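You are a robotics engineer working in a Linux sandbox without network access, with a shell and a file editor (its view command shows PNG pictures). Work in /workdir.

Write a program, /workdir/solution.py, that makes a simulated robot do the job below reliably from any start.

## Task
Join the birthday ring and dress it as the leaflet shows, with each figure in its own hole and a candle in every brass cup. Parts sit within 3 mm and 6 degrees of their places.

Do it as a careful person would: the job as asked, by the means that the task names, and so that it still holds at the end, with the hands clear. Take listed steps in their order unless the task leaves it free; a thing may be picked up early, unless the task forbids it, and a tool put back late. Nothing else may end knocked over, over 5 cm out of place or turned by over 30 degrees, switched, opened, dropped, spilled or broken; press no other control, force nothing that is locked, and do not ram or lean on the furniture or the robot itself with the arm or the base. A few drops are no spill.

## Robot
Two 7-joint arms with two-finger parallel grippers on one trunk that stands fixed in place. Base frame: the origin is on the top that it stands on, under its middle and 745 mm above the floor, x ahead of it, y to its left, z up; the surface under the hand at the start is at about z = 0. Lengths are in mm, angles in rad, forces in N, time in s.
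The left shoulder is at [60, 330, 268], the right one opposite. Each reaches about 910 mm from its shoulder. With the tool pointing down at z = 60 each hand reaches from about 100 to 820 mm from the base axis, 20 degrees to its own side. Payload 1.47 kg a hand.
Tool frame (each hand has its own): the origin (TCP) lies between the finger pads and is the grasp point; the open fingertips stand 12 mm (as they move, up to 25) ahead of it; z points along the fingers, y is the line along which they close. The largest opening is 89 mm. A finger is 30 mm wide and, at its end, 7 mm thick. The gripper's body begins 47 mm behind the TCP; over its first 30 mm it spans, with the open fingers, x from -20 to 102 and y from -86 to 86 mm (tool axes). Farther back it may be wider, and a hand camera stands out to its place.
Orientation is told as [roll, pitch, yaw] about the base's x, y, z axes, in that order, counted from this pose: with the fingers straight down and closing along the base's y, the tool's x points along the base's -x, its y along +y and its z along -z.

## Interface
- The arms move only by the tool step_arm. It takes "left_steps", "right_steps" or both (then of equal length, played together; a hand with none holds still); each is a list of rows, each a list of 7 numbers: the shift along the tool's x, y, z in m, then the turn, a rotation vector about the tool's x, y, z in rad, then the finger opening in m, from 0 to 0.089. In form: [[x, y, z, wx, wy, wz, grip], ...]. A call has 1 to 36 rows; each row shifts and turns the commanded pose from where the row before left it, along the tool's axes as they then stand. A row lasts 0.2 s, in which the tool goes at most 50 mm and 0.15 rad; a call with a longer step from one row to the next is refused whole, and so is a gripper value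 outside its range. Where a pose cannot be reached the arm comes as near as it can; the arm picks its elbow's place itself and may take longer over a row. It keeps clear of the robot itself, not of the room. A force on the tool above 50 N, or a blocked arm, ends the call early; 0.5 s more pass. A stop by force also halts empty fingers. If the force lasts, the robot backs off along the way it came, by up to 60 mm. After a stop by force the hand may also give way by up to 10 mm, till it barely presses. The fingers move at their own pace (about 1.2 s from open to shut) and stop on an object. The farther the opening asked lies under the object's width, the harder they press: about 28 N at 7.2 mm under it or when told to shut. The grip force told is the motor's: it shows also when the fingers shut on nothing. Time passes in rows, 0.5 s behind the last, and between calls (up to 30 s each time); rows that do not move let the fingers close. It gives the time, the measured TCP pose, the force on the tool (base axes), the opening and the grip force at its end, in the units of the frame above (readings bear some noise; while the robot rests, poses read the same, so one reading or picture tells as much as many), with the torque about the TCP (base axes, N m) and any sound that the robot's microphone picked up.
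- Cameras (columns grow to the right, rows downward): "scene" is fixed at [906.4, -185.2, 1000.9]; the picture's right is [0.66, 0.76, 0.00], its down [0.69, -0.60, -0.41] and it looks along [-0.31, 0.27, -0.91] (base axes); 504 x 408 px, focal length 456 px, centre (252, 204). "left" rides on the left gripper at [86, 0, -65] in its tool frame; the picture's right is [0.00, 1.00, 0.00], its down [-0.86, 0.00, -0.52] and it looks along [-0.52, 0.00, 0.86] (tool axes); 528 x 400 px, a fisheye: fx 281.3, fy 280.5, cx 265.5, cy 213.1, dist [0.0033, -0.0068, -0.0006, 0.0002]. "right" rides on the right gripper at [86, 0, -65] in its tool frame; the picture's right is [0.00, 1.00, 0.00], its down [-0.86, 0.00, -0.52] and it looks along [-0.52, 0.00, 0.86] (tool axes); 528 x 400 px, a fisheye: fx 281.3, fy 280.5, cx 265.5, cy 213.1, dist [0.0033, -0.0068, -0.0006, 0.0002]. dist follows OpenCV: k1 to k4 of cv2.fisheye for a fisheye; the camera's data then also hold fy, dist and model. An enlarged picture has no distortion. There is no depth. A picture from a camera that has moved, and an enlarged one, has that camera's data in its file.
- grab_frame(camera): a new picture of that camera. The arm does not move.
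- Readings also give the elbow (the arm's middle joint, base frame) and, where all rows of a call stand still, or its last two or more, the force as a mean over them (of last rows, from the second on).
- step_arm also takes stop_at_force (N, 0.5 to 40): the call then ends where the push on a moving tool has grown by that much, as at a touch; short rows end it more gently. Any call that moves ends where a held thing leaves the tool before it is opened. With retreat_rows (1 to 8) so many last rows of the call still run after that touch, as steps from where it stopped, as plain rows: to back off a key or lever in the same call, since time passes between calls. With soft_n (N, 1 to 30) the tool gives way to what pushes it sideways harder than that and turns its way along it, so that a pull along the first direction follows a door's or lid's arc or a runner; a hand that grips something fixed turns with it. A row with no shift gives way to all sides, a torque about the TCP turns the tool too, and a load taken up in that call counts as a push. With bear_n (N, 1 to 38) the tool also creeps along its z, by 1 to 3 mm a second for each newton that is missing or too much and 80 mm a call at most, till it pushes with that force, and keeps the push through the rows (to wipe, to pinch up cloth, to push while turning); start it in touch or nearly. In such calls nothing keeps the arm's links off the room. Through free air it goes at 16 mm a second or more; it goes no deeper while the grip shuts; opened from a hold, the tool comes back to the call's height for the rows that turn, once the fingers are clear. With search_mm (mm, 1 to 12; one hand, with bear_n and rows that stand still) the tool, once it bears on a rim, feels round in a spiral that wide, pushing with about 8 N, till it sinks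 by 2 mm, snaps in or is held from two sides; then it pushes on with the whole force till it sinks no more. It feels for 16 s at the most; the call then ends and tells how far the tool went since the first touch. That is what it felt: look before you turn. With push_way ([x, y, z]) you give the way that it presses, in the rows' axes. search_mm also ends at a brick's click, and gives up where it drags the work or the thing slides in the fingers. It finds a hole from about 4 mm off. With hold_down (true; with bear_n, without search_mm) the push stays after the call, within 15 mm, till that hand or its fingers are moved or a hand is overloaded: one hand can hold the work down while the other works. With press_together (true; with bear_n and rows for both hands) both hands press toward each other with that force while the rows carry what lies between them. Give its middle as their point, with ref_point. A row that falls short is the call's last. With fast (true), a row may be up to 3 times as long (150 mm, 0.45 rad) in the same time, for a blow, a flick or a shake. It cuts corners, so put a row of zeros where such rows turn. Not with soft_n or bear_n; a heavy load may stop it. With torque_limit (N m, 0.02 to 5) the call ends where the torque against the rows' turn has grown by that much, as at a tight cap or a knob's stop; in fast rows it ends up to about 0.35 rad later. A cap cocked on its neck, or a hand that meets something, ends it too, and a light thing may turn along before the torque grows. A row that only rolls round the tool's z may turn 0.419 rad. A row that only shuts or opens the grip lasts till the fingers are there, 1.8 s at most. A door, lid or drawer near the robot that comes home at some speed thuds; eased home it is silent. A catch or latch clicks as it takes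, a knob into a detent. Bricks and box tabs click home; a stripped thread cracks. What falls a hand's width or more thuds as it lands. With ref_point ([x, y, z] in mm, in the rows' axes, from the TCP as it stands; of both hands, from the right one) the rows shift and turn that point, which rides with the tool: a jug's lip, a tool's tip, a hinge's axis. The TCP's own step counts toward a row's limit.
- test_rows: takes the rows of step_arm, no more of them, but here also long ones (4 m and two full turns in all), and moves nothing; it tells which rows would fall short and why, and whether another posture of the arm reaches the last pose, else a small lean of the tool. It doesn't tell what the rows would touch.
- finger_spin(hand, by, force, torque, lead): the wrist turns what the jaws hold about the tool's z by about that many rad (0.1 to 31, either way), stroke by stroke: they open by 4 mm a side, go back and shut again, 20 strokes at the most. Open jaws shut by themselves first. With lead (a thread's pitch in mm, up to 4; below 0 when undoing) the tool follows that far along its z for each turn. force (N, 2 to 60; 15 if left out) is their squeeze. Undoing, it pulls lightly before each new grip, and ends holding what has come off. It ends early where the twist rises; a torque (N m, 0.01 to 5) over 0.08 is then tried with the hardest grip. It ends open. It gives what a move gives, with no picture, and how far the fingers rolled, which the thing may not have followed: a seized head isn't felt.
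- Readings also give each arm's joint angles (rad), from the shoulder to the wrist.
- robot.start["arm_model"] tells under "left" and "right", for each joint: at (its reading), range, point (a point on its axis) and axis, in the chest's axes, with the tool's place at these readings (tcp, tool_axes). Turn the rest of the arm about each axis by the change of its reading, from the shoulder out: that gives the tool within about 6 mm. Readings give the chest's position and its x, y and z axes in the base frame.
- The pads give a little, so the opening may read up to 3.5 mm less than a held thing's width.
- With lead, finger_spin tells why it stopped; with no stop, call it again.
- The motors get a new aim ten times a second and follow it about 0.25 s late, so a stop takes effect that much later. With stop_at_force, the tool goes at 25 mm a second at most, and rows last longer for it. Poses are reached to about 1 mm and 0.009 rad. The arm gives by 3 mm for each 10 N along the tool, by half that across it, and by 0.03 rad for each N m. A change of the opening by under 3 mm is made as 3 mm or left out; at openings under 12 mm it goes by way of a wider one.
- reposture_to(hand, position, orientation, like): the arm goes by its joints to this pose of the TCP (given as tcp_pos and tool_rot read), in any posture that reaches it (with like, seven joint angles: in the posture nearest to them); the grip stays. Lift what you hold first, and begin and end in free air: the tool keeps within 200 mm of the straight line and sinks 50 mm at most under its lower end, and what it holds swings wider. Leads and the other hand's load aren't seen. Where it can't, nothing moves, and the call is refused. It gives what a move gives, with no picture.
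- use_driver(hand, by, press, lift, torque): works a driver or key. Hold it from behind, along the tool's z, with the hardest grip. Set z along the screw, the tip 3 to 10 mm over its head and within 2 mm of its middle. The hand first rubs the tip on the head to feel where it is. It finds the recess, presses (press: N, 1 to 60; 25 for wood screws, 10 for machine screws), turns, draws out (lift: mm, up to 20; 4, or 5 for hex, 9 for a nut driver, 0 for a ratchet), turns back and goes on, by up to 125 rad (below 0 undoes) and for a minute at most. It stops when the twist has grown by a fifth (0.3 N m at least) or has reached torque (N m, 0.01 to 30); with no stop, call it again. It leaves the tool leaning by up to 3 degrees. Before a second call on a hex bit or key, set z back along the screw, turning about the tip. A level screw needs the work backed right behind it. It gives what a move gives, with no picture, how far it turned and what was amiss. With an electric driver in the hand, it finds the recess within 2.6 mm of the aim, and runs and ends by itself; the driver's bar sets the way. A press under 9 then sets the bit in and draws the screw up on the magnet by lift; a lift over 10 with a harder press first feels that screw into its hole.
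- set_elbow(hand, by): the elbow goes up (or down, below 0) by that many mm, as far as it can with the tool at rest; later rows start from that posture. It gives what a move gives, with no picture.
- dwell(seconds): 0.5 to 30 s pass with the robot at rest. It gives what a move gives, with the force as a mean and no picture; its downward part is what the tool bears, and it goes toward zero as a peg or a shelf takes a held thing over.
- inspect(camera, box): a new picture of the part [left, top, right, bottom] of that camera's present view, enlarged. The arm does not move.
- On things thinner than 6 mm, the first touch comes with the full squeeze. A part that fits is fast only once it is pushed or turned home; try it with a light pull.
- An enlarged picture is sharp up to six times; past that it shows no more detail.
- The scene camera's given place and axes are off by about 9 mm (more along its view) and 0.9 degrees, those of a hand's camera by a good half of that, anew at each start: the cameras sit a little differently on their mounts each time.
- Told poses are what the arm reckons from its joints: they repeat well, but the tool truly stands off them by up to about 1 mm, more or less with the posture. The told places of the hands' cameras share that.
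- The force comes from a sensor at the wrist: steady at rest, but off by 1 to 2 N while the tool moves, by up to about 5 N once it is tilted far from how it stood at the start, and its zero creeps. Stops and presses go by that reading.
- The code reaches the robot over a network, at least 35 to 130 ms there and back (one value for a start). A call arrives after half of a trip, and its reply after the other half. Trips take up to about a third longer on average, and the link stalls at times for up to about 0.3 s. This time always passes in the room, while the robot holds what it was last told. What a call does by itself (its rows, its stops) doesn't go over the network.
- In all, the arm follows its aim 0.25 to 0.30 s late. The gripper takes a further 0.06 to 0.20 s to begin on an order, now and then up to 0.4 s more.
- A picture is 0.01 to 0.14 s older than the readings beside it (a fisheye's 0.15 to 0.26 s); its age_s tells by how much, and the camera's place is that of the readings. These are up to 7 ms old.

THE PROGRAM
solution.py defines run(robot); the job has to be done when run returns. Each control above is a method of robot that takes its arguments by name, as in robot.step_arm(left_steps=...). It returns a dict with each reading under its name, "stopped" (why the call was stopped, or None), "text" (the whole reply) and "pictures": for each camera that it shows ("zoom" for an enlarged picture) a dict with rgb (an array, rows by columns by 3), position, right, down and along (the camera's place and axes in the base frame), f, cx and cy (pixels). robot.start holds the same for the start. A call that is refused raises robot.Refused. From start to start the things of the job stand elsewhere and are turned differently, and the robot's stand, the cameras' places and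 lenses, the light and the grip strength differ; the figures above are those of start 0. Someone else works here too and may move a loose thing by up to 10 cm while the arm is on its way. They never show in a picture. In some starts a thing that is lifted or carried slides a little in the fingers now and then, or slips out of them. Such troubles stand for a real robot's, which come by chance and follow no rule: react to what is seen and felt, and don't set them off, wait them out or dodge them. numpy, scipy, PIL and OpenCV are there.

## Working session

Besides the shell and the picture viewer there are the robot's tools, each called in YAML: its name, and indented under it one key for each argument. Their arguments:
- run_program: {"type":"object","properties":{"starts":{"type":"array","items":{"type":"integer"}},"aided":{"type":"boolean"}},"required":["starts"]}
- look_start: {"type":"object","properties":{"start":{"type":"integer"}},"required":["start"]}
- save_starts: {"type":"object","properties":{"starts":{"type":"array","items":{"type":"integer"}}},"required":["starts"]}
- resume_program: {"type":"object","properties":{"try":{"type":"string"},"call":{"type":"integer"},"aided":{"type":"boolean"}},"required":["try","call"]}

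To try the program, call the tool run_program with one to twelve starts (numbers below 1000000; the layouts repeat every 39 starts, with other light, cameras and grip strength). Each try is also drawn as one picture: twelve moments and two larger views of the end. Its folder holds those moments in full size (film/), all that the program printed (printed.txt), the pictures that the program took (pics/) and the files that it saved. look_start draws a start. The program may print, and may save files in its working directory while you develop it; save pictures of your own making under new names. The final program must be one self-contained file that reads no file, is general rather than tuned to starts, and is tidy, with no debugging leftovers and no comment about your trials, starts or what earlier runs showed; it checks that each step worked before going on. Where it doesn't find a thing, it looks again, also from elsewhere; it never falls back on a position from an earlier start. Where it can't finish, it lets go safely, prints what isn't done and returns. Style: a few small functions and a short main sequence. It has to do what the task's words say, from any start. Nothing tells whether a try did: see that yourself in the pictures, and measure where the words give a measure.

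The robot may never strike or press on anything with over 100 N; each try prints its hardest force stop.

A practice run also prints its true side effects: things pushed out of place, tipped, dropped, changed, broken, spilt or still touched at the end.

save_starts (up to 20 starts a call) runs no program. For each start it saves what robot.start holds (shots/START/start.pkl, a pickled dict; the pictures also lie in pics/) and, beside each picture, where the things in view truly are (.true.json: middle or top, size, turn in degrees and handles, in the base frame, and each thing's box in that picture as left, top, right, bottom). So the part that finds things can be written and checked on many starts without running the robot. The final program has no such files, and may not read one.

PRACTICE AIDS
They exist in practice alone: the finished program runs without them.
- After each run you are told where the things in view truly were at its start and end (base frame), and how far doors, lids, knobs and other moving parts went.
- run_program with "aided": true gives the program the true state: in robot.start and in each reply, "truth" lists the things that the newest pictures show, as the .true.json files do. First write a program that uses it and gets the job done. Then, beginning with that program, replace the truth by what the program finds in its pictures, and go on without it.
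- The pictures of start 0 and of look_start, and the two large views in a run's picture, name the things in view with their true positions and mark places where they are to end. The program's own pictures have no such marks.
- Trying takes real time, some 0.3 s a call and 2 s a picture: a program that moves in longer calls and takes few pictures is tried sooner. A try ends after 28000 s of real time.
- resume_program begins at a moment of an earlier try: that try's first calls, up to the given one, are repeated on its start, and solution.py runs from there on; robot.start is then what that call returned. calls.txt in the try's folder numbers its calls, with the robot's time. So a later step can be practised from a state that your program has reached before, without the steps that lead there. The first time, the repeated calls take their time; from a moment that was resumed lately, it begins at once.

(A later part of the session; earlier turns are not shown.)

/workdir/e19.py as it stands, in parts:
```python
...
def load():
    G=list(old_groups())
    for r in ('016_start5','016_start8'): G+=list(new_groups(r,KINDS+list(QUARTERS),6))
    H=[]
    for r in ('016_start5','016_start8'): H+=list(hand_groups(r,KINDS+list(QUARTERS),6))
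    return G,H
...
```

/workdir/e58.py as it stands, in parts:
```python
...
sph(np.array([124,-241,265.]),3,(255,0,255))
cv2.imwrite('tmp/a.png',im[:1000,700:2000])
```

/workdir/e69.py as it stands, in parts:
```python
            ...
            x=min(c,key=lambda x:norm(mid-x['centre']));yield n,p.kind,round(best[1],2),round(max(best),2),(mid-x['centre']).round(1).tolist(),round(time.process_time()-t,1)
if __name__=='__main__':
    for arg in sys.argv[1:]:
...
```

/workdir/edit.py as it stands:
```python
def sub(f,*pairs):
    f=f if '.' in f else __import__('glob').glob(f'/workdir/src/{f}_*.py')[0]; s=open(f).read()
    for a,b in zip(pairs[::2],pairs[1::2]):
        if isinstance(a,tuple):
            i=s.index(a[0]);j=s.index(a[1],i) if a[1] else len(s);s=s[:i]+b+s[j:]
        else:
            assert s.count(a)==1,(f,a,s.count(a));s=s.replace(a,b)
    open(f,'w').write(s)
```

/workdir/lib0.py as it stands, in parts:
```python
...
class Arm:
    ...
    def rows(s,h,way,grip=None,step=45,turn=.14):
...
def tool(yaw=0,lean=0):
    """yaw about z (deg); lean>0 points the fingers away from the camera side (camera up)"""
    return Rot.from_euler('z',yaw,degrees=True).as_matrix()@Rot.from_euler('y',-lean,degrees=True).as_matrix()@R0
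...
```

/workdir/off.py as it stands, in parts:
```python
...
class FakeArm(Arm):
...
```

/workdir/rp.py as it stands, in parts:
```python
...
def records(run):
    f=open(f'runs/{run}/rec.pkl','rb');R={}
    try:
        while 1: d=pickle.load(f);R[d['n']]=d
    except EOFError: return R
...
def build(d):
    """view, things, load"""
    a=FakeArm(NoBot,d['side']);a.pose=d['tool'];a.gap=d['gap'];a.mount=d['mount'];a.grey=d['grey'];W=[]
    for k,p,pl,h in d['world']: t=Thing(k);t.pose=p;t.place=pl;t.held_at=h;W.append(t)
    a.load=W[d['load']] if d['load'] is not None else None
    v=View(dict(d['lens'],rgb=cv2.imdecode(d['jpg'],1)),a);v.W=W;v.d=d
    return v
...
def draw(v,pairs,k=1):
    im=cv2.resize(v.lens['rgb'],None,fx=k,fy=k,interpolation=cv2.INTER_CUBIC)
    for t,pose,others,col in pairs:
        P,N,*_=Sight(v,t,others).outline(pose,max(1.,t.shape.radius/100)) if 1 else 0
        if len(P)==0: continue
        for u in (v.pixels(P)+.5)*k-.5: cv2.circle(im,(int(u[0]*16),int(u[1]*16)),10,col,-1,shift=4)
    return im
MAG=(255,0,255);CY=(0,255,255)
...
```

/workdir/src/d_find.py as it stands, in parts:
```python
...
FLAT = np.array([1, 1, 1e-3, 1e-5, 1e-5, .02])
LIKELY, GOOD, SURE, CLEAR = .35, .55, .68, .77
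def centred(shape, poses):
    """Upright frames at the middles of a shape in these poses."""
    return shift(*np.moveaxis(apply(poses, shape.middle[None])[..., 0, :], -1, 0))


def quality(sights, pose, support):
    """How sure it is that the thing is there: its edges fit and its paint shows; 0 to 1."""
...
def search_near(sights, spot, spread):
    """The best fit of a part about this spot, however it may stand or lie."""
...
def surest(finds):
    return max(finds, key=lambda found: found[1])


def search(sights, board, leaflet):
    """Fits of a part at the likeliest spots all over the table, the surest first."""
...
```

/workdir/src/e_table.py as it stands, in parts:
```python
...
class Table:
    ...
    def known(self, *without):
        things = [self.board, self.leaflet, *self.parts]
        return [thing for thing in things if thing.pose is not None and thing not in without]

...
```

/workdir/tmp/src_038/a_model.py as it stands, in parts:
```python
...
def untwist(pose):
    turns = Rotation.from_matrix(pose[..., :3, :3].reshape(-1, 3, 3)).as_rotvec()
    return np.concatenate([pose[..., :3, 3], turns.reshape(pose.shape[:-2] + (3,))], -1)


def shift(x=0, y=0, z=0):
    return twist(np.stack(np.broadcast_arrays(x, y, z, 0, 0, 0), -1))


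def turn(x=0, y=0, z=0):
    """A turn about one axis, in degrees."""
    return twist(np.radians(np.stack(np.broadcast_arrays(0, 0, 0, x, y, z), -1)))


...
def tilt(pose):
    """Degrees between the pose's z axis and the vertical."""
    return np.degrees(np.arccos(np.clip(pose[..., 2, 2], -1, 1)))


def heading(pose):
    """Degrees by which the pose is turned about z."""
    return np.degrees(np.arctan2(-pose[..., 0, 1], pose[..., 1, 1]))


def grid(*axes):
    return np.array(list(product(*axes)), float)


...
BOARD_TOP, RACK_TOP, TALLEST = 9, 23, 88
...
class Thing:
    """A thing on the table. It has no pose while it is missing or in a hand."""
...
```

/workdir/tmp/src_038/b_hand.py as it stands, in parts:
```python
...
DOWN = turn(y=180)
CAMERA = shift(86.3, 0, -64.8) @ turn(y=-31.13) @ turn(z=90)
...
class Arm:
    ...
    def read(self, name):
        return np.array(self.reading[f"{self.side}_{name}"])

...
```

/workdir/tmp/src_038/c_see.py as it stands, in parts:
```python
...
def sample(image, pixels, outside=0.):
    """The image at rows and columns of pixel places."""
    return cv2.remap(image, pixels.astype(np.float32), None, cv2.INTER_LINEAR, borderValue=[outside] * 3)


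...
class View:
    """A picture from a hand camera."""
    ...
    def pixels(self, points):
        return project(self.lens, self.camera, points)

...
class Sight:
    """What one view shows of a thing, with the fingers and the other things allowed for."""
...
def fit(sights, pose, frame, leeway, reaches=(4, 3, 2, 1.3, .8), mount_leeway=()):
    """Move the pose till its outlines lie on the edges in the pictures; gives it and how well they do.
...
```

View /workdir/runs/039_start428/film.png

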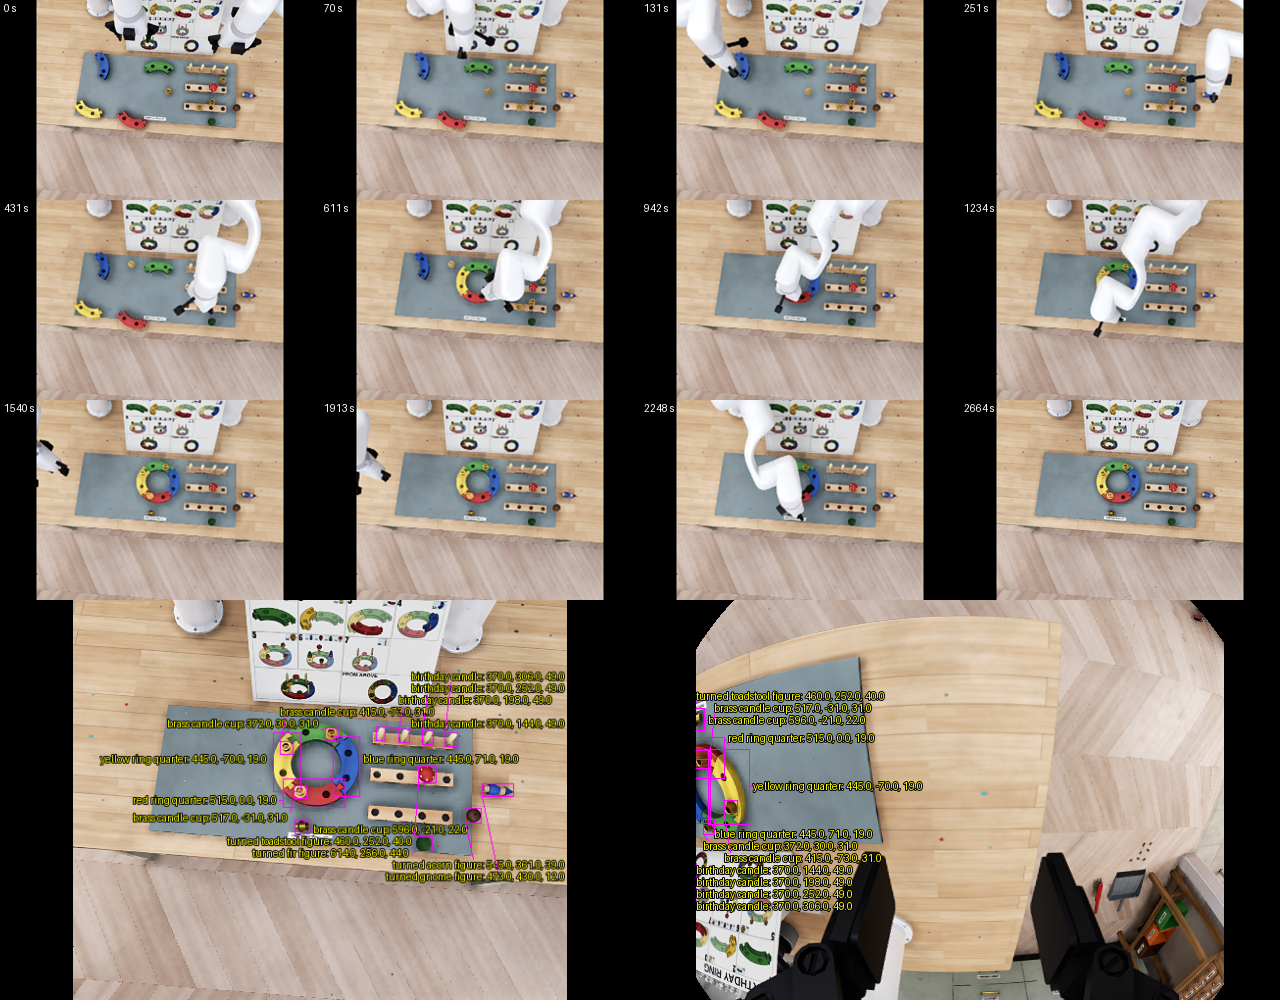

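```bash
cd /workdir && cat > e72.py <<'EOF'
import sys,glob,cv2,numpy as np,re
def sheet(run,ns,cols=5,size=250,name='tmp/a.png'):
    ims=[]
    for n in ns:
        f=glob.glob(f'runs/{run}/pics/{n:03d}_*.png')[0];im=cv2.imread(f);k=size/max(im.shape[:2]);im=cv2.resize(im,None,fx=k,fy=k,interpolation=cv2.INTER_AREA)
        c=np.zeros((size,size,3),np.uint8);c[:im.shape[0],:im.shape[1]]=im[:size,:size];cv2.putText(c,str(n),(3,14),0,.5,(255,255,255),1);ims.append(c)
    while len(ims)%cols: ims.append(ims[0]*0)
    cv2.imwrite(name,np.vstack([np.hstack(ims[i:i+cols]) for i in range(0,len(ims),cols)]))
def zooms(run): return sorted(int(re.search(r'(\d+)_zoom',f)[1]) for f in glob.glob(f'runs/{run}/pics/*_zoom.png'))
def takes(run):
    """zoom pictures with few neighbours"""
    return zooms(run)
if __name__=='__main__': sheet(sys.argv[1],[int(a) for a in sys.argv[2:]])
EOF
python - <<'EOF'
from e72 import *
print(zooms('039_start428'))
import json;print(open(glob.glob('runs/039_start428/pics/981_zoom.json')[0]).read()[:600])
EOF
grep -c . runs/039_start428/calls.txt; grep inspect runs/039_start428/calls.txt | awk '{printf "%s ",$1}'
```

```text
[17, 21, 24, 28, 35, 39, 42, 46, 96, 101, 104, 108, 111, 116, 123, 126, 130, 133, 136, 140, 146, 150, 153, 159, 166, 177, 180, 184, 190, 199, 201, 204, 206, 216, 220, 223, 228, 231, 236, 241, 249, 251, 261, 264, 268, 272, 275, 279, 285, 292, 294, 297, 299, 309, 312, 315, 320, 324, 328, 332, 340, 342, 351, 354, 357, 362, 366, 370, 375, 382, 384, 396, 399, 403, 407, 411, 415, 419, 426, 428, 439, 442, 446, 450, 453, 458, 463, 512, 515, 518, 524, 527, 531, 536, 544, 554, 557, 561, 566, 607, 610, 613, 618, 621, 626, 629, 632, 636, 641, 683, 687, 690, 693, 696, 699, 705, 744, 748, 751, 756, 759, 762, 765, 768, 772, 778, 820, 823, 826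, 831, 834, 837, 840, 843, 847, 853, 893, 896, 899, 902, 906, 910, 916, 958, 961, 965, 968, 971, 975, 981, 1023, 1026, 1030, 1033, 1036, 1040, 1046]
{"position": [591.2, 19.0, 184.4], "right": [-1.0, -0.0007, -0.0024], "down": [0.0006, 0.8538, -0.5205], "along": [0.0024, -0.5205, -0.8538], "f": 906.0, "cx": 288.9, "cy": -51.7, "age_s": 0.162}
986
13 16 19 22 27 30 33 36 75 79 82 85 88 92 98 101 104 107 110 113 119 122 125 130 137 147 150 154 159 167 169 172 174 184 187 190 195 198 202 207 214 216 226 229 232 236 239 243 248 255 257 260 262 271 274 277 282 285 289 293 300 302 311 314 317 322 325 329 334 341 343 354 357 361 365 368 372 376 383 385 395 398 402 406 409 413 418 465 468 471 476 479 483 488 496 505 508 512 517 556 559 562 567 570 574 577 580 584 589 630 633 636 639 642 645 651 689 692 695 700 703 706 709 712 716 722 762 765 768 773 776 779 782 785 789 795 834 837 840 843 846 850 856 897 900 904 907 910 914 920 961 964 968 971 974 977 983 
```

```bash
cd /workdir && python e72.py 039_start428 463 512 515 518 524 527 531 536 544 554 557 561 566 641 705 778 853 916 981 1046
```

```text
(no output)
```

View /workdir/tmp/a.png

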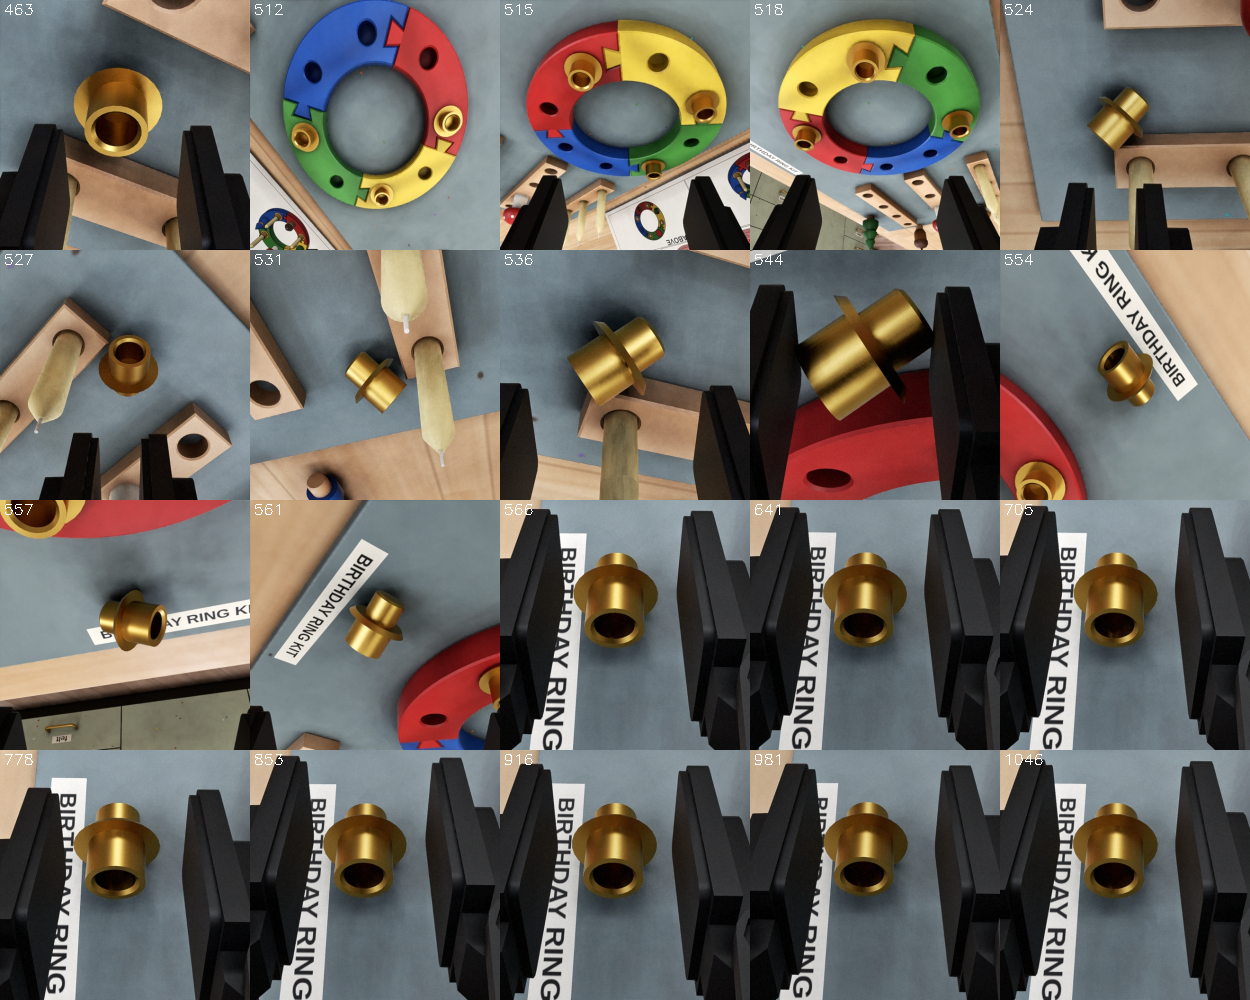

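```bash
cd /workdir && cat > e73.py <<'EOF'
"""replay take's check from the pictures of an unaided run"""
from rp import *
import json,re
def pic(run,n):
    f=glob.glob(f'runs/{run}/pics/{n:03d}_*.png')[0];d=json.load(open(f[:-3]+'json'));d['rgb']=cv2.imread(f)[...,::-1].copy();return d
def view(run,n,arm,gap):
    d=pic(run,n);told=shift(*d['position']);told[:3,:3]=Rotation.from_matrix(np.c_[d['right'],d['down'],d['along']]).as_matrix()
    arm.pose=told@inv(CAMERA);arm.gap=gap;return View(d,arm)
def calib(run,green):
    files=sorted(glob.glob(f'runs/{run}/pics/*.png'),key=lambda f:int(re.search(r'pics/(\d+)',f)[1]));num=lambda f:int(re.search(r'pics/(\d+)',f)[1])
    Z=[num(f) for f in files if 'zoom' in f];arms={}
    for side,zs in (('left',Z[:4]),('right',Z[4:8])):
        a=arms[side]=FakeArm(NoBot,side);v=view(run,[num(f) for f in files if side in f and num(f)>3][0],a,89)
        a.grey=np.median(sample(v.colour,v.pixels(grid(range(400,650,10),range(-300,250,10),[BOARD_TOP]))[None])[0],0)
        g=Thing('green');S=[Sight(view(run,n,a,89),g,[]) for n in zs];out=[]
        for seat in shift(*grid((-7,0,7),(-7,0,7)).T):
            a.mount=seat;p,s=fit(S,green,green,9*FLAT,(14,14,10,8,6,4,3,2,1,1,.7,.7),mount_leeway=(6,6,10,.012,.012,.012));out.append((p,s,a.mount))
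        p,s,a.mount=surest(out);print(side,round(s,2),(untwist(a.mount)*[1,1,1,57,57,57]).round(1),p[:3,3].round(1))
    return arms
if __name__=='__main__':
    run='039_start428';arms=calib(run,shift(366,0,9)@turn(z=180));cup=Thing('cup');ims=[]
    for loc,n in (((554,557,561),566),((629,632,636),641),((693,696,699),705),((1033,1036,1040),1046)):
      for side in ('left','right'):
        S=[Sight(view(run,k,arms[side],40),cup,[]) for k in loc];p,q=search_near(S,np.array([596,-21,22.]),6)
        print(loc,side,'locate',round(q,2),centred(cup.shape,p)[:3,3].round(1),round(tilt(p)))
        if q<.6: continue
        for side2 in ('left','right'):
            v=view(run,n,arms[side2],32);S=[Sight(v,cup,[])];p2,s=fit(S,p,centred(cup.shape,p),[.3,.3,.03,1e-4,1e-4,.003])
            print('    take',side2,'q',round(quality(S,p2,s),2),'sup',round(s,2),(centred(cup.shape,p2)-centred(cup.shape,p))[:3,3].round(1))
            ims.append(draw(v,[(cup,p,[],MAG),(cup,p2,[],CY)]))
    sheet(ims[:6],3,scale=.8)
EOF
python e73.py
```

```text
left 0.81 [ 2.1  5.5  6.   0.3 -0.2 -0.7] [366.1  -2.2   9. ]
right 0.89 [-0.9  2.9 14.  -0.2 -0.1 -0.4] [365.3   1.2   9. ]
(554, 557, 561) left locate 0.62 [597.6 -18.7  21.1] 64
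    take left q 0.31 sup 0.14 [ 0.4 -0.3  0. ]
    take right q 0.22 sup 0.1 [-0.3 -0.  -0. ]
(554, 557, 561) right locate 0.87 [595.4 -19.4  21.6] 63
    take left q 0.35 sup 0.17 [ 0.1 -0.2  0. ]
    take right q 0.23 sup 0.1 [-0.5 -0.1  0. ]
(629, 632, 636) left locate 0.62 [597.3 -21.8  21.2] 65
    take left q 0.71 sup 0.52 [-0.  -1.8  0. ]
    take right q 0.31 sup 0.14 [-0.  -0.3  0. ]
(629, 632, 636) right locate 0.87 [595.3 -19.3  21.3] 63
    take left q 0.34 sup 0.16 [ 0.1 -0.3  0. ]
    take right q 0.25 sup 0.12 [-0.6 -0.2  0. ]
(693, 696, 699) left locate 0.61 [597.8 -17.3  20.1] 128
    take left q 0.29 sup 0.13 [ 0.3 -0.3  0. ]
    take right q 0.15 sup 0.06 [-0.7  0.3 -0. ]
(693, 696, 699) right locate 0.88 [595.3 -19.4  21.8] 63
    take left q 0.35 sup 0.16 [ 0.2 -0.2  0. ]
    take right q 0.23 sup 0.1 [-0.6 -0.2  0. ]
(1033, 1036, 1040) left locate 0.6 [597.3 -17.6  19.7] 134
(1033, 1036, 1040) right locate 0.88 [595.3 -19.3  21.7] 63
    take left q 0.32 sup 0.15 [ 0.1 -0.4  0. ]
    take right q 0.25 sup 0.14 [-0.7 -0.1  0. ]
```

```bash
cd /workdir && cat > e74.py <<'EOF'
"""calibration of both cameras, replayed from the pictures of runs"""
from e73 import *
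import os
def green_of(start):
    for s in range(start%39,400,39):
        for f in glob.glob(f'shots/{s}/pics/*scene*.true.json'):
            d=json.load(open(f));d=d if isinstance(d,list) else d.get('things',d)
            for x in d:
                if 'candle' in x['name'] and 'cup' not in x['name']: pass
            C=[x['centre'] for x in d if x['name']=='birthday candle'];G=[x['centre'] for x in d if 'green' in x['name']]
            if G: return shift(round((G[0][0]-25)/50)*50+25-9,round(G[0][1]/50)*50,9)@turn(z=180)
def calviews(run):
    files=sorted(glob.glob(f'runs/{run}/pics/*.png'),key=lambda f:int(re.search(r'pics/(\d+)',f)[1]));num=lambda f:int(re.search(r'pics/(\d+)',f)[1])
    Z=[num(f) for f in files if 'zoom' in f];out={}
    for side,zs in (('left',Z[:4]),('right',Z[4:8])):
        a=FakeArm(NoBot,side);v=view(run,[num(f) for f in files if side in f and num(f)>3][0],a,89)
        a.grey=np.median(sample(v.colour,v.pixels(grid(range(400,650,10),range(-300,250,10),[BOARD_TOP]))[None])[0],0)
        g=Thing('green');out[a]=[Sight(view(run,n,a,89),g,[]) for n in zs]
    return out
ML=(6,6,10,.012,.012,.012)
def single(a,S,green):
    out=[]
    for seat in shift(*grid((-7,0,7),(-7,0,7)).T):
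        a.mount=seat;p,s=fit(S,green,green,9*FLAT,(14,14,10,8,6,4,3,2,1,1,.7,.7),mount_leeway=ML);out.append((p,s,a.mount))
    p,s,a.mount=surest(out);return p,s
if __name__=='__main__':
  for run in sys.argv[1:]:
    green=green_of(int(run.split('start')[1]))
    if green is None: print(run,'no green');continue
    line=run
    for a,S in calviews(run).items():
        p,s=single(a,S,green);yaws=np.array([heading(x.view.tool@DOWN) for x in S]);spread=1-abs(np.exp(1j*np.radians(yaws)).mean())
        line+=f" | {a.side[0]} s{s:.2f} err {(p-green)[:2,3].round(1)} yaws {yaws.round().astype(int)} spread {spread:.2f}"
    print(line,flush=True)
EOF
ls shots | tr '\n' ' '; ls shots/0/pics; time python e74.py $(ls runs | grep -E '^03[589]_')
```

```text
0 1 10 11 12 13 14 15 16 17 18 19 2 20 21 22 23 24 25 26 27 28 29 3 30 31 32 33 34 35 36 37 38 39 4 5 6 7 8 9 000_left.json
000_left.png
000_left.true.json
000_right.json
000_right.png
000_right.true.json
000_scene.json
000_scene.png
000_scene.true.json
035_start412 | l s0.92 err [ 0.1 -1.2] yaws [ 107 -141 -172   39] spread 0.62 | r s0.91 err [0.4 0.3] yaws [-132  129  137  -79] spread 0.54
035_start413 no green
035_start414 | l s0.93 err [1.2 0.4] yaws [ 107 -141 -172   39] spread 0.62 | r s0.94 err [-0.7  0.3] yaws [-161  -22  -43 -169] spread 0.61
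035_start415 no green
035_start416 no green
035_start417 no green
035_start418 no green
035_start419 no green
035_start420 no green
035_start421 no green
035_start422 no green
035_start423 | l s0.92 err [0.3 0.6] yaws [ 106 -141 -172   39] spread 0.62 | r s0.92 err [-0.6 -0.1] yaws [-101  158  167  -49] spread 0.54
038_start424 no green
039_start425 no green
039_start426 | l s0.89 err [-1.2 -1.2] yaws [ 106 -141 -172   39] spread 0.62 | r s0.92 err [1.  1.2] yaws [-161  -22  -43 -169] spread 0.61
039_start427 | l s0.92 err [-0.3 -1.4] yaws [ 106 -141 -172   39] spread 0.62 | r s0.87 err [ 0.3 -0.6] yaws [-131   98  107 -109] spread 0.64
039_start428 no green
039_start429 | l s0.92 err [ 0.9 -0.3] yaws [ 106 -141 -172   39] spread 0.62 | r s0.88 err [-0.9 -0.2] yaws [-131   98  107 -109] spread 0.64
039_start430 no green
039_start431 no green
039_start432 | l s0.94 err [-0.3 -0.9] yaws [ 107 -141 -172   39] spread 0.62 | r s0.91 err [0. 1.] yaws [-101  158 -163   71] spread 0.56
039_start433 no green
039_start434 no green
039_start435 | l s0.90 err [0.7 0.5] yaws [ 106 -141 -172   39] spread 0.62 | r s0.88 err [-0.9 -0.5] yaws [-131   98  107 -110] spread 0.64
039_start436 no green
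real	0m49.328s
user	0m49.048s
sys	0m0.356s
```

```bash
cd /workdir && python - <<'EOF'
from edit import sub
sub('e74.py',('def green_of','def calviews'),'''def green_of(start):
    d=[x for f in glob.glob(f'shots/{start%39}/pics/*.true.json') for x in json.load(open(f))]
    C=np.array([x['centre'] for x in d if x['name']=='birthday candle'])
    return shift(C[0,0]+5-9,C[:,1].max()-306,9)@turn(z=180)
''')
EOF
python -c "
import json;print(str(json.load(open('shots/38/pics/000_scene.true.json')))[:300])"; time python e74.py $(ls runs | grep -E '^03[589]_')
```

```text
{'time_s': 0.0, 'things': [{'name': 'yellow ring quarter', 'centre': [604.0, -308.0, 19.0], 'size': [142.0, 59.0, 20.0], 'yaw': -112.0, 'tilt': 0, 'foot_top_z': [9.0, 29.0], 'box': [102, 179, 152, 217]}, {'name': 'red ring quarter', 'centre': [634.0, -108.0, 18.0], 'size': [142.0, 59.0, 20.0], 'yaw'Traceback (most recent call last):
  File "/workdir/e74.py", line 24, in <module>
    green=green_of(int(run.split('start')[1]))
  File "/workdir/e74.py", line 6, in green_of
    C=np.array([x['centre'] for x in d if x['name']=='birthday candle'])
                                          ~^^^^^^^^
TypeError: string indices must be integers, not 'str'

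real	0m0.616s
user	0m0.757s
sys	0m0.060s
```

```bash
cd /workdir && sed -i "s/for x in json.load(open(f))\]/for x in json.load(open(f))['things']]/" e74.py; time python e74.py $(ls runs | grep -E '^03[589]_')
```

```text
035_start412 | l s0.92 err [ 0.1 -1.2] yaws [ 107 -141 -172   39] spread 0.62 | r s0.91 err [0.4 0.3] yaws [-132  129  137  -79] spread 0.54
035_start413 | l s0.82 err [-1.1  0.3] yaws [ 106 -141 -172   39] spread 0.62 | r s0.90 err [ 0.3 -0.9] yaws [-131   98  137  -79] spread 0.66
035_start414 | l s0.93 err [1.2 0.4] yaws [ 107 -141 -172   39] spread 0.62 | r s0.94 err [-0.7  0.3] yaws [-161  -22  -43 -169] spread 0.61
035_start415 | l s0.90 err [-0.4 -0.1] yaws [ 107 -141 -172   39] spread 0.62 | r s0.92 err [ 1.5 -0.9] yaws [-162  -22  -43 -169] spread 0.61
035_start416 | l s0.92 err [-0.8  0. ] yaws [ 107 -140 -172   39] spread 0.62 | r s0.86 err [-0.8  1. ] yaws [-131   98  137  -79] spread 0.66
035_start417 | l s0.89 err [-0.9  0.7] yaws [ 137 -111 -142   69] spread 0.62 | r s0.90 err [0.8 0.1] yaws [-101  158  167  -49] spread 0.54
035_start418 | l s0.93 err [ 0.  -0.4] yaws [ 106 -141 -172   39] spread 0.62 | r s0.91 err [-0.1  1.1] yaws [-131   98  107 -110] spread 0.64
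035_start419 | l s0.92 err [0.5 1. ] yaws [ 106 -141 -172   39] spread 0.62 | r s0.93 err [ 0.8 -1.1] yaws [-161  -22  -43 -169] spread 0.61
035_start420 | l s0.84 err [-0.3 -1.4] yaws [ 106 -141 -172   39] spread 0.62 | r s0.91 err [-0.6  0. ] yaws [-161  -22  -42 -169] spread 0.61
035_start421 | l s0.92 err [-0.7  0.3] yaws [ 107 -141 -172   39] spread 0.62 | r s0.91 err [0.1 0.2] yaws [-101  158 -163   71] spread 0.56
035_start422 | l s0.91 err [-0.7 -1.7] yaws [ 107 -141 -172   39] spread 0.62 | r s0.90 err [0.1 0.6] yaws [-131   98  108 -110] spread 0.63
035_start423 | l s0.92 err [0.3 0.6] yaws [ 106 -141 -172   39] spread 0.62 | r s0.92 err [-0.6 -0.1] yaws [-101  158  167  -49] spread 0.54
038_start424 | l s0.92 err [ 0.4 -0.5] yaws [ 106 -141 -172   39] spread 0.62 | r s0.88 err [-0.4  0.3] yaws [-132   98  137  -79] spread 0.66
039_start425 | l s0.91 err [0.9 0.3] yaws [ 106 -141 -172   39] spread 0.62 | r s0.88 err [-0.9 -0.7] yaws [-131   98  107 -109] spread 0.64
039_start426 | l s0.89 err [-1.2 -1.2] yaws [ 106 -141 -172   39] spread 0.62 | r s0.92 err [1.  1.2] yaws [-161  -22  -43 -169] spread 0.61
039_start427 | l s0.92 err [-0.3 -1.4] yaws [ 106 -141 -172   39] spread 0.62 | r s0.87 err [ 0.3 -0.6] yaws [-131   98  107 -109] spread 0.64
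039_start428 | l s0.81 err [ 0.1 -2.2] yaws [ 106 -141 -172   39] spread 0.62 | r s0.89 err [-0.7  1.2] yaws [-101  159 -163   71] spread 0.56
039_start429 | l s0.92 err [ 0.9 -0.3] yaws [ 106 -141 -172   39] spread 0.62 | r s0.88 err [-0.9 -0.2] yaws [-131   98  107 -109] spread 0.64
039_start430 | l s0.88 err [-0.8 -0.5] yaws [ 106 -141 -172   39] spread 0.62 | r s0.87 err [-0.5  0.7] yaws [-101  158 -163   71] spread 0.56
039_start431 | l s0.91 err [-0.6 -0.3] yaws [ 106 -141 -172   39] spread 0.62 | r s0.90 err [0.5 0.3] yaws [-101  158 -163   71] spread 0.56
039_start432 | l s0.94 err [-0.3 -0.9] yaws [ 107 -141 -172   39] spread 0.62 | r s0.91 err [0. 1.] yaws [-101  158 -163   71] spread 0.56
039_start433 | l s0.90 err [ 0.1 -1.4] yaws [ 107 -141 -172   39] spread 0.62 | r s0.93 err [-0.8  0.7] yaws [-161  -22  -42 -169] spread 0.61
039_start434 | l s0.86 err [ 1.2 -0.2] yaws [ 107 -141 -172   39] spread 0.62 | r s0.90 err [-0.8 -0.2] yaws [-101  158  168   41] spread 0.66
039_start435 | l s0.90 err [0.7 0.5] yaws [ 106 -141 -172   39] spread 0.62 | r s0.88 err [-0.9 -0.5] yaws [-131   98  107 -110] spread 0.64
039_start436 | l s0.89 err [-0.9  0.7] yaws [ 106 -141 -172   39] spread 0.62 | r s0.91 err [ 0.7 -1. ] yaws [-101  158 -163   71] spread 0.56
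real	2m38.685s
user	2m37.867s
sys	0m0.528s
```

```bash
cd /workdir && cat > e75.py <<'EOF'
"""take's check, old and new, on recorded takes with an added offset"""
from e73 import *
L=[.3,.3,.03,1e-4,1e-4,.003]
def old(S,p): return fit(S,p,centred(S[0].shape,p),L)
def new(S,p): return surest(fit(S,g,centred(S[0].shape,g),L) for g in shift(*grid((0,-3,3),(0,-3,3)).T)@p)
if sys.argv[1]=='428':
    run='039_start428';arms=calib(run,shift(366,0,9)@turn(z=180));cup=Thing('cup')
    for loc,n in (((554,557,561),566),((629,632,636),641),((693,696,699),705),((1033,1036,1040),1046)):
        S=[Sight(view(run,k,arms['right'],40),cup,[]) for k in loc];p,q=search_near(S,np.array([596,-21,22.]),6)
        S=[Sight(view(run,n,arms['left'],32),cup,[])]
        for f in old,new:
            p2,s=f(S,p);print(n,f.__name__,'q',round(quality(S,p2,s),2),(centred(cup.shape,p2)-centred(cup.shape,p))[:3,3].round(1))
else:
    r=np.random.default_rng(1);rows=[]
    for run in sys.argv[1:]:
        R=records(run)
        for n,d in R.items():
            if 'take' not in d['why']: continue
            v=build(d);t=min((t for t in v.W[2:] if t.pose is not None),key=lambda t:norm(t.middle-d['target']));S=[Sight(v,t,known(v,t))]
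            ref,s0=old(S,t.pose);q0=quality(S,ref,s0);t0=time.process_time();p,s=new(S,t.pose);dt=time.process_time()-t0
            row=[q0,quality(S,p,s),norm((p-ref)[:3,3]),norm((ref-t.pose)[:3,3]),dt]
            a=r.uniform(0,6.3);off=shift(3.4*np.cos(a),3.4*np.sin(a))@ref
            for f in old,new:
                p,s=f(S,off);row+=[quality(S,p,s),norm((p-ref)[:3,3])]
            rows.append(row)
            if row[0]<.65 or row[2]>1 or row[7]<.6 or row[8]>1.2: print(run,n,t.kind,np.round(row,2).tolist())
    A=np.array(rows);print(len(A),'takes; time',A[:,4].mean().round(2),'| offset 3.4: old fails',((A[:,5]<GOOD)|(A[:,6]>1.5)).sum(),'new fails',((A[:,7]<GOOD)|(A[:,8]>1.5)).sum(),'| new-old shift pct',np.percentile(A[:,2],[50,90,99]).round(2),'| corrections pct',np.percentile(A[:,3],[50,90,99]).round(2))
EOF
python e75.py 428; python e75.py $(ls runs | grep -E '^(036|037|025)_' | grep -v -E '493|501')
```

```text
left 0.81 [ 2.1  5.5  6.   0.3 -0.2 -0.7] [366.1  -2.2   9. ]
right 0.89 [-0.9  2.9 14.  -0.2 -0.1 -0.4] [365.3   1.2   9. ]
566 old q 0.36 [ 0.2 -0.3  0. ]
566 new q 0.83 [ 2.  -4.3  0. ]
641 old q 0.34 [ 0.1 -0.3  0. ]
641 new q 0.8 [ 2.1 -4.4  0. ]
705 old q 0.35 [ 0.2 -0.2  0. ]
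705 new q 0.84 [ 2.  -4.4  0. ]
1046 old q 0.32 [ 0.1 -0.4  0. ]
1046 new q 0.81 [ 2.2 -4.6  0. ]
025_start123 42 yellow [0.02, 0.02, 0.0, 0.02, 0.13, 0.01, 3.38, 0.01, 2.65]
025_start123 164 candle [0.92, 0.92, 0.0, 0.13, 0.13, 0.88, 3.19, 0.88, 1.22]
025_start123 173 candle [0.92, 0.97, 2.84, 0.17, 0.12, 0.0, 2.8, 0.96, 3.53]
025_start125 34 cup [0.0, 0.0, 4.24, 0.0, 0.25, 0.0, 3.41, 0.0, 7.64]
025_start125 174 candle [0.9, 0.91, 2.72, 0.21, 0.13, 0.67, 3.31, 0.87, 0.25]
025_start125 192 candle [0.86, 0.92, 2.64, 0.26, 0.15, 0.61, 3.09, 0.88, 0.59]
025_start133 156 candle [0.88, 0.89, 2.34, 1.07, 0.14, 0.7, 3.33, 0.9, 0.72]
025_start135 39 yellow [0.63, 0.66, 1.33, 1.05, 0.23, 0.52, 0.88, 0.67, 0.77]
025_start135 60 yellow [0.56, 0.68, 1.34, 1.15, 0.22, 0.39, 1.27, 0.66, 1.42]
025_start135 191 candle [0.92, 0.92, 0.0, 0.07, 0.08, 0.26, 2.4, 0.89, 3.21]
025_start135 200 candle [0.93, 0.96, 2.83, 0.14, 0.08, 0.22, 2.45, 0.97, 2.19]
025_start138 153 candle [0.91, 0.91, 0.0, 0.15, 0.12, 0.07, 2.59, 0.88, 1.44]
025_start138 162 candle [0.9, 0.9, 0.0, 0.22, 0.11, 0.27, 2.42, 0.9, 2.78]
025_start138 171 candle [0.9, 0.9, 0.0, 0.17, 0.08, 0.88, 3.33, 0.88, 3.33]
025_start138 180 candle [0.9, 0.9, 0.0, 0.12, 0.11, 0.28, 2.47, 0.89, 2.25]
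025_start140 140 candle [0.87, 0.87, 0.0, 0.07, 0.14, 0.03, 2.62, 0.83, 1.34]
025_start141 138 candle [0.82, 0.9, 2.84, 1.1, 0.08, 0.28, 2.28, 0.9, 2.73]
025_start141 147 candle [0.93, 0.93, 0.0, 0.13, 0.08, 0.2, 2.75, 0.89, 1.84]
025_start141 165 candle [0.88, 0.88, 3.92, 0.35, 0.11, 0.12, 2.49, 0.88, 1.31]
025_start147 156 candle [0.88, 0.88, 0.0, 0.2, 0.08, 0.24, 2.63, 0.89, 1.89]
025_start148 141 candle [0.91, 0.91, 0.0, 0.34, 0.15, 0.22, 2.47, 0.88, 2.25]
025_start153 177 candle [0.91, 0.91, 0.0, 0.17, 0.08, 0.69, 2.85, 0.89, 3.45]
025_start153 186 candle [0.91, 0.91, 0.0, 0.13, 0.08, 0.79, 2.94, 0.86, 2.24]
036_start409 172 candle [0.92, 0.92, 0.0, 0.14, 0.15, 0.07, 2.54, 0.92, 2.14]
036_start409 181 candle [0.89, 0.89, 0.0, 0.11, 0.15, 0.11, 2.61, 0.87, 3.63]
036_start416 233 candle [0.9, 0.9, 0.0, 0.12, 0.08, 0.14, 2.67, 0.9, 2.28]
036_start416 242 candle [0.91, 0.92, 2.78, 0.17, 0.08, 0.89, 3.12, 0.89, 3.12]
036_start416 251 candle [0.9, 0.92, 2.7, 0.31, 0.08, 0.18, 2.47, 0.9, 1.47]
036_start416 260 candle [0.88, 0.89, 2.91, 0.32, 0.08, 0.64, 3.25, 0.84, 0.39]
037_start472 114 cup [0.0, 0.0, 0.0, 0.0, 0.18, 0.0, 3.4, 0.0, 6.42]
037_start472 205 gnome [0.85, 0.85, 0.0, 0.3, 0.17, 0.58, 2.45, 0.82, 1.72]
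037_start472 216 candle [0.86, 0.91, 2.98, 0.96, 0.13, 0.89, 3.25, 0.91, 0.4]
037_start472 243 candle [0.9, 0.91, 2.69, 0.16, 0.09, 0.86, 3.0, 0.88, 0.28]
037_start475 150 candle [0.91, 0.91, 0.0, 0.2, 0.09, 0.79, 2.85, 0.85, 3.29]
037_start475 159 candle [0.91, 0.91, 0.0, 0.16, 0.08, 0.75, 2.81, 0.87, 2.72]
037_start485 108 toadstool [0.0, 0.0, 3.0, 0.02, 0.12, 0.0, 3.4, 0.0, 5.36]
037_start485 158 toadstool [0.59, 0.59, 0.0, 0.24, 0.15, 0.28, 2.62, 0.56, 0.26]
037_start485 180 toadstool [0.71, 0.77, 2.47, 0.2, 0.11, 0.45, 2.74, 0.79, 1.22]
037_start485 227 candle [0.86, 0.91, 2.75, 0.33, 0.1, 0.14, 2.56, 0.9, 0.83]
037_start485 236 candle [0.88, 0.88, 0.0, 0.21, 0.08, 0.87, 3.35, 0.87, 3.35]
037_start485 248 candle [0.84, 0.86, 3.89, 0.32, 0.09, 0.11, 2.64, 0.88, 1.01]
037_start487 151 candle [0.84, 0.9, 2.66, 0.4, 0.08, 0.38, 2.91, 0.79, 0.33]
037_start487 160 candle [0.89, 0.89, 2.77, 0.33, 0.08, 0.64, 3.32, 0.88, 0.22]
037_start487 169 candle [0.86, 0.88, 2.88, 0.41, 0.13, 0.61, 3.18, 0.79, 0.49]
037_start488 226 candle [0.89, 0.92, 2.95, 0.12, 0.11, 0.03, 3.01, 0.92, 1.79]
037_start488 235 candle [0.84, 0.91, 2.64, 0.3, 0.11, 0.46, 2.87, 0.89, 0.67]
037_start488 244 candle [0.81, 0.89, 2.67, 0.88, 0.14, 0.06, 2.07, 0.95, 1.0]
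037_start488 253 candle [0.9, 0.9, 0.0, 0.16, 0.08, 0.85, 3.01, 0.85, 3.01]
037_start490 150 candle [0.85, 0.91, 2.76, 0.37, 0.14, 0.22, 2.92, 0.89, 0.66]
037_start490 159 candle [0.86, 0.88, 2.73, 0.25, 0.14, 0.12, 2.51, 0.88, 1.0]
037_start490 177 candle [0.86, 0.87, 4.14, 0.25, 0.14, 0.41, 2.87, 0.85, 0.25]
037_start495 222 candle [0.87, 0.87, 0.0, 0.31, 0.08, 0.12, 2.73, 0.88, 1.68]
037_start495 231 candle [0.87, 0.87, 0.0, 0.03, 0.08, 0.86, 3.3, 0.86, 3.3]
037_start497 176 candle [0.88, 0.9, 2.73, 0.36, 0.08, 0.24, 2.4, 0.9, 2.48]
037_start497 188 candle [0.71, 0.86, 4.01, 0.4, 0.08, 0.28, 2.2, 0.86, 3.91]
037_start497 197 candle [0.87, 0.88, 2.8, 0.32, 0.09, 0.08, 2.92, 0.89, 1.81]
037_start503 170 candle [0.88, 0.88, 0.0, 0.24, 0.09, 0.07, 2.67, 0.88, 1.92]
037_start506 167 candle [0.9, 0.9, 2.68, 0.25, 0.08, 0.88, 3.31, 0.91, 0.43]
037_start506 176 candle [0.88, 0.92, 2.81, 0.19, 0.08, 0.49, 2.94, 0.78, 0.45]
037_start506 185 candle [0.92, 0.92, 0.0, 0.15, 0.08, 0.25, 2.53, 0.9, 2.25]
413 takes; time 0.16 | offset 3.4: old fails 315 new fails 33 | new-old shift pct [0.   0.45 3.78] | corrections pct [0.25 0.56 1.59]
```

```bash
cd /workdir && cat > e76.py <<'EOF'
"""per-arm error of close looks against the error of that arm's calibration"""
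from e74 import *
rows=[]
for run in sys.argv[1:]:
    R=records(run);green=green_of(int(run.split('start')[1]));cal={}
    for side in ('left','right'):
        ns=[n for n,d in R.items() if 'calibrate' in d['why'] and d['radius'] and d['side']==side][-4:]
        later=[d for n,d in R.items() if 'calibrate' not in d['why'] and d['side']==side][0];V=[build(R[n]) for n in ns]
        for v in V: v.arm.mount=later['mount']
        p,s=fit([Sight(v,Thing('green'),[]) for v in V],green,green,9*FLAT,(4,3,2,1,.7));cal[side]=(p-green)[:2,3]
    ns=[n for n in sorted(R) if 'locate' in R[n]['why']];E={'left':[],'right':[]}
    for n in ns:
        if n+3 in R and 'take' in R[n+3]['why'] and all(k in ns for k in (n+1,n+2)) and len({R[k]['side'] for k in (n,n+1,n+2)})==1:
            d=R[n+3];W=build(d).W;t=min((t for t in W[2:] if t.pose is not None),key=lambda t:norm(t.middle-d['target']))
            key={'cup':'candle cup','candle':'birthday candle'}.get(t.kind,t.kind);c=[x for x in R[n+2]['truth'] if key in x['name']]
            if c and t.shape.is_round and tilt(t.pose)<1:
                e=min((t.middle-x['centre'] for x in c),key=norm)
                if norm(e)<6: E[R[n]['side']].append(e);rows.append([*e,*cal[R[n]['side']],R[n]['side']==d['side']])
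    print(run,*[f"{s[0]} cal {cal[s].round(1)} n{len(E[s])} mean {np.mean(E[s],0).round(1) if E[s] else ''} sd {np.std(E[s],0).round(1) if E[s] else ''} |" for s in E],flush=True)
A=np.array(rows);print('rms raw',np.sqrt((A[:,:2]**2).mean(0)).round(2),'less calibration error',np.sqrt(((A[:,:2]-A[:,3:5])**2).mean(0)).round(2),'same arm',A[:,5].mean().round(2))
EOF
python e76.py $(ls runs | grep -E '^(036|037|025)_' | grep -v -E '493|501')
```

```text
025_start122 l cal [1.6 0.8] n11 mean [1.5 0.8 0.4] sd [0.2 0.1 0.5] | r cal [-0.4 -0.5] n1 mean [-0.5 -0.6 -0.5] sd [0. 0. 0.] |
025_start123 l cal [-0.5  0.5] n11 mean [-0.5  0.7  0.3] sd [0.1 0.1 0.5] | r cal [ 0.3 -0.7] n1 mean [ 0.7 -0.4  0.4] sd [0. 0. 0.] |
025_start125 l cal [-0.9 -0.2] n10 mean [-0.7 -0.1  0.3] sd [0.1 0.1 0.4] | r cal [ 0.5 -0.5] n4 mean [ 0.6 -0.5 -0.3] sd [0.1 0.2 0.2] |
025_start133 l cal [1.1 0.4] n10 mean [1.  0.3 0.5] sd [0.1 0.1 0.4] | r cal [-0.4  0.3] n1 mean [-0.2 -0.1 -0.1] sd [0. 0. 0.] |
025_start135 l cal [-1.  -0.3] n12 mean [-0.6 -0.1  0.4] sd [0.1 0.1 0.4] | r cal [1.6 0.2] n1 mean [ 1.8  0.7 -0. ] sd [0. 0. 0.] |
025_start138 l cal [-0.5  1. ] n12 mean [-0.1  0.5 -0. ] sd [0.2 0.1 0.5] | r cal [-0.1  0.8] n0 mean  sd  |
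025_start140 l cal [-0.2  1. ] n8 mean [-0.2  1.1  0.3] sd [0.1 0.1 0.6] | r cal [-0.2 -0.5] n3 mean [-0.1 -0.6 -0.1] sd [0.3 0.1 0.3] |
025_start141 l cal [0.2 0.5] n10 mean [0.2 0.4 0.2] sd [0.1 0.2 0.5] | r cal [ 0.  -0.7] n1 mean [ 0.  -0.8 -0.2] sd [0. 0. 0.] |
025_start145 l cal [-0.6  0.2] n10 mean [-0.5  0.3 -0. ] sd [0.1 0.1 0.5] | r cal [0.4 0.1] n2 mean [0.3 0.1 0. ] sd [0.2 0.1 0.1] |
025_start147 l cal [ 0.8 -0.2] n12 mean [ 1.  -0.2  0.2] sd [0.1 0.1 0.5] | r cal [0.1 0.5] n1 mean [-0.1 -0.3  0.2] sd [0. 0. 0.] |
025_start148 l cal [ 0.7 -1. ] n12 mean [ 0.8 -1.   0.3] sd [0.1 0.1 0.6] | r cal [-0.6  0.2] n0 mean  sd  |
025_start153 l cal [ 0.7 -0.5] n11 mean [ 0.6 -0.2 -0.2] sd [0.1 0.2 0.4] | r cal [-1.2  0.2] n0 mean  sd  |
036_start409 l cal [-0.2 -1.1] n8 mean [ 0.2 -1.   0.3] sd [0.2 0.1 0.5] | r cal [-0.4  0.6] n1 mean [-0.3  0.6 -0.2] sd [0. 0. 0.] |
036_start416 l cal [-0.5 -0. ] n12 mean [-0.5 -0.3  0. ] sd [0.2 0.2 0.4] | r cal [-0.7  1.1] n1 mean [-0.9  1.1  0.3] sd [0. 0. 0.] |
037_start472 l cal [-0.7 -0.2] n7 mean [-1.1 -0.2  0.3] sd [0.2 0.1 0.5] | r cal [-0.1 -0.5] n7 mean [-0.1 -0.4 -0.3] sd [0.3 0.2 0.2] |
037_start475 l cal [1.3 0.2] n9 mean [1.1 0.2 0.4] sd [0.1 0.2 0.6] | r cal [-0.6  0.2] n0 mean  sd  |
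037_start485 l cal [ 0.4 -0.2] n10 mean [ 0.  -0.1  0.4] sd [0.2 0.2 0.5] | r cal [-1.3  0.4] n0 mean  sd  |
037_start487 l cal [-1.  -0.1] n8 mean [-0.7 -0.2  0.3] sd [0.1 0.2 0.5] | r cal [ 0.7 -0.2] n1 mean [0.8 0.  0.1] sd [0. 0. 0.] |
037_start488 l cal [-0.7 -0.6] n8 mean [-0.7 -0.4  0.4] sd [0.2 0.2 0.5] | r cal [-0.1 -0.5] n2 mean [-0.5 -0.4 -0.9] sd [0.  0.1 0.4] |
037_start490 l cal [ 1.9 -0.1] n10 mean [1.3 0.3 0.3] sd [0.1 0.3 0.4] | r cal [-0.7  0.4] n1 mean [-0.8 -0.1 -0.4] sd [0. 0. 0.] |
037_start495 l cal [-0.8 -1.2] n11 mean [-0.7 -1.   0.2] sd [0.1 0.1 0.6] | r cal [0.7 0.5] n0 mean  sd  |
037_start497 l cal [-0.2 -0.3] n9 mean [-0.4 -0.1  0.4] sd [0.2 0.1 0.6] | r cal [1.  0.7] n3 mean [ 1.   0.4 -0.1] sd [0.1 0.3 0.4] |
037_start503 l cal [0.3 0.1] n9 mean [ 0.7  0.  -0.1] sd [0.1 0.2 0.4] | r cal [-0.6 -0.5] n2 mean [-0.8 -0.3 -0.1] sd [0.1 0.2 0.1] |
037_start506 l cal [2.1 0.1] n10 mean [1.3 0.3 0.2] sd [0.3 0.3 0.6] | r cal [-0.7  0.5] n2 mean [-0.   0.5  0.1] sd [0.1 0.1 0.1] |
rms raw [0.79 0.54] less calibration error [0.33 0.25] same arm 0.92
```

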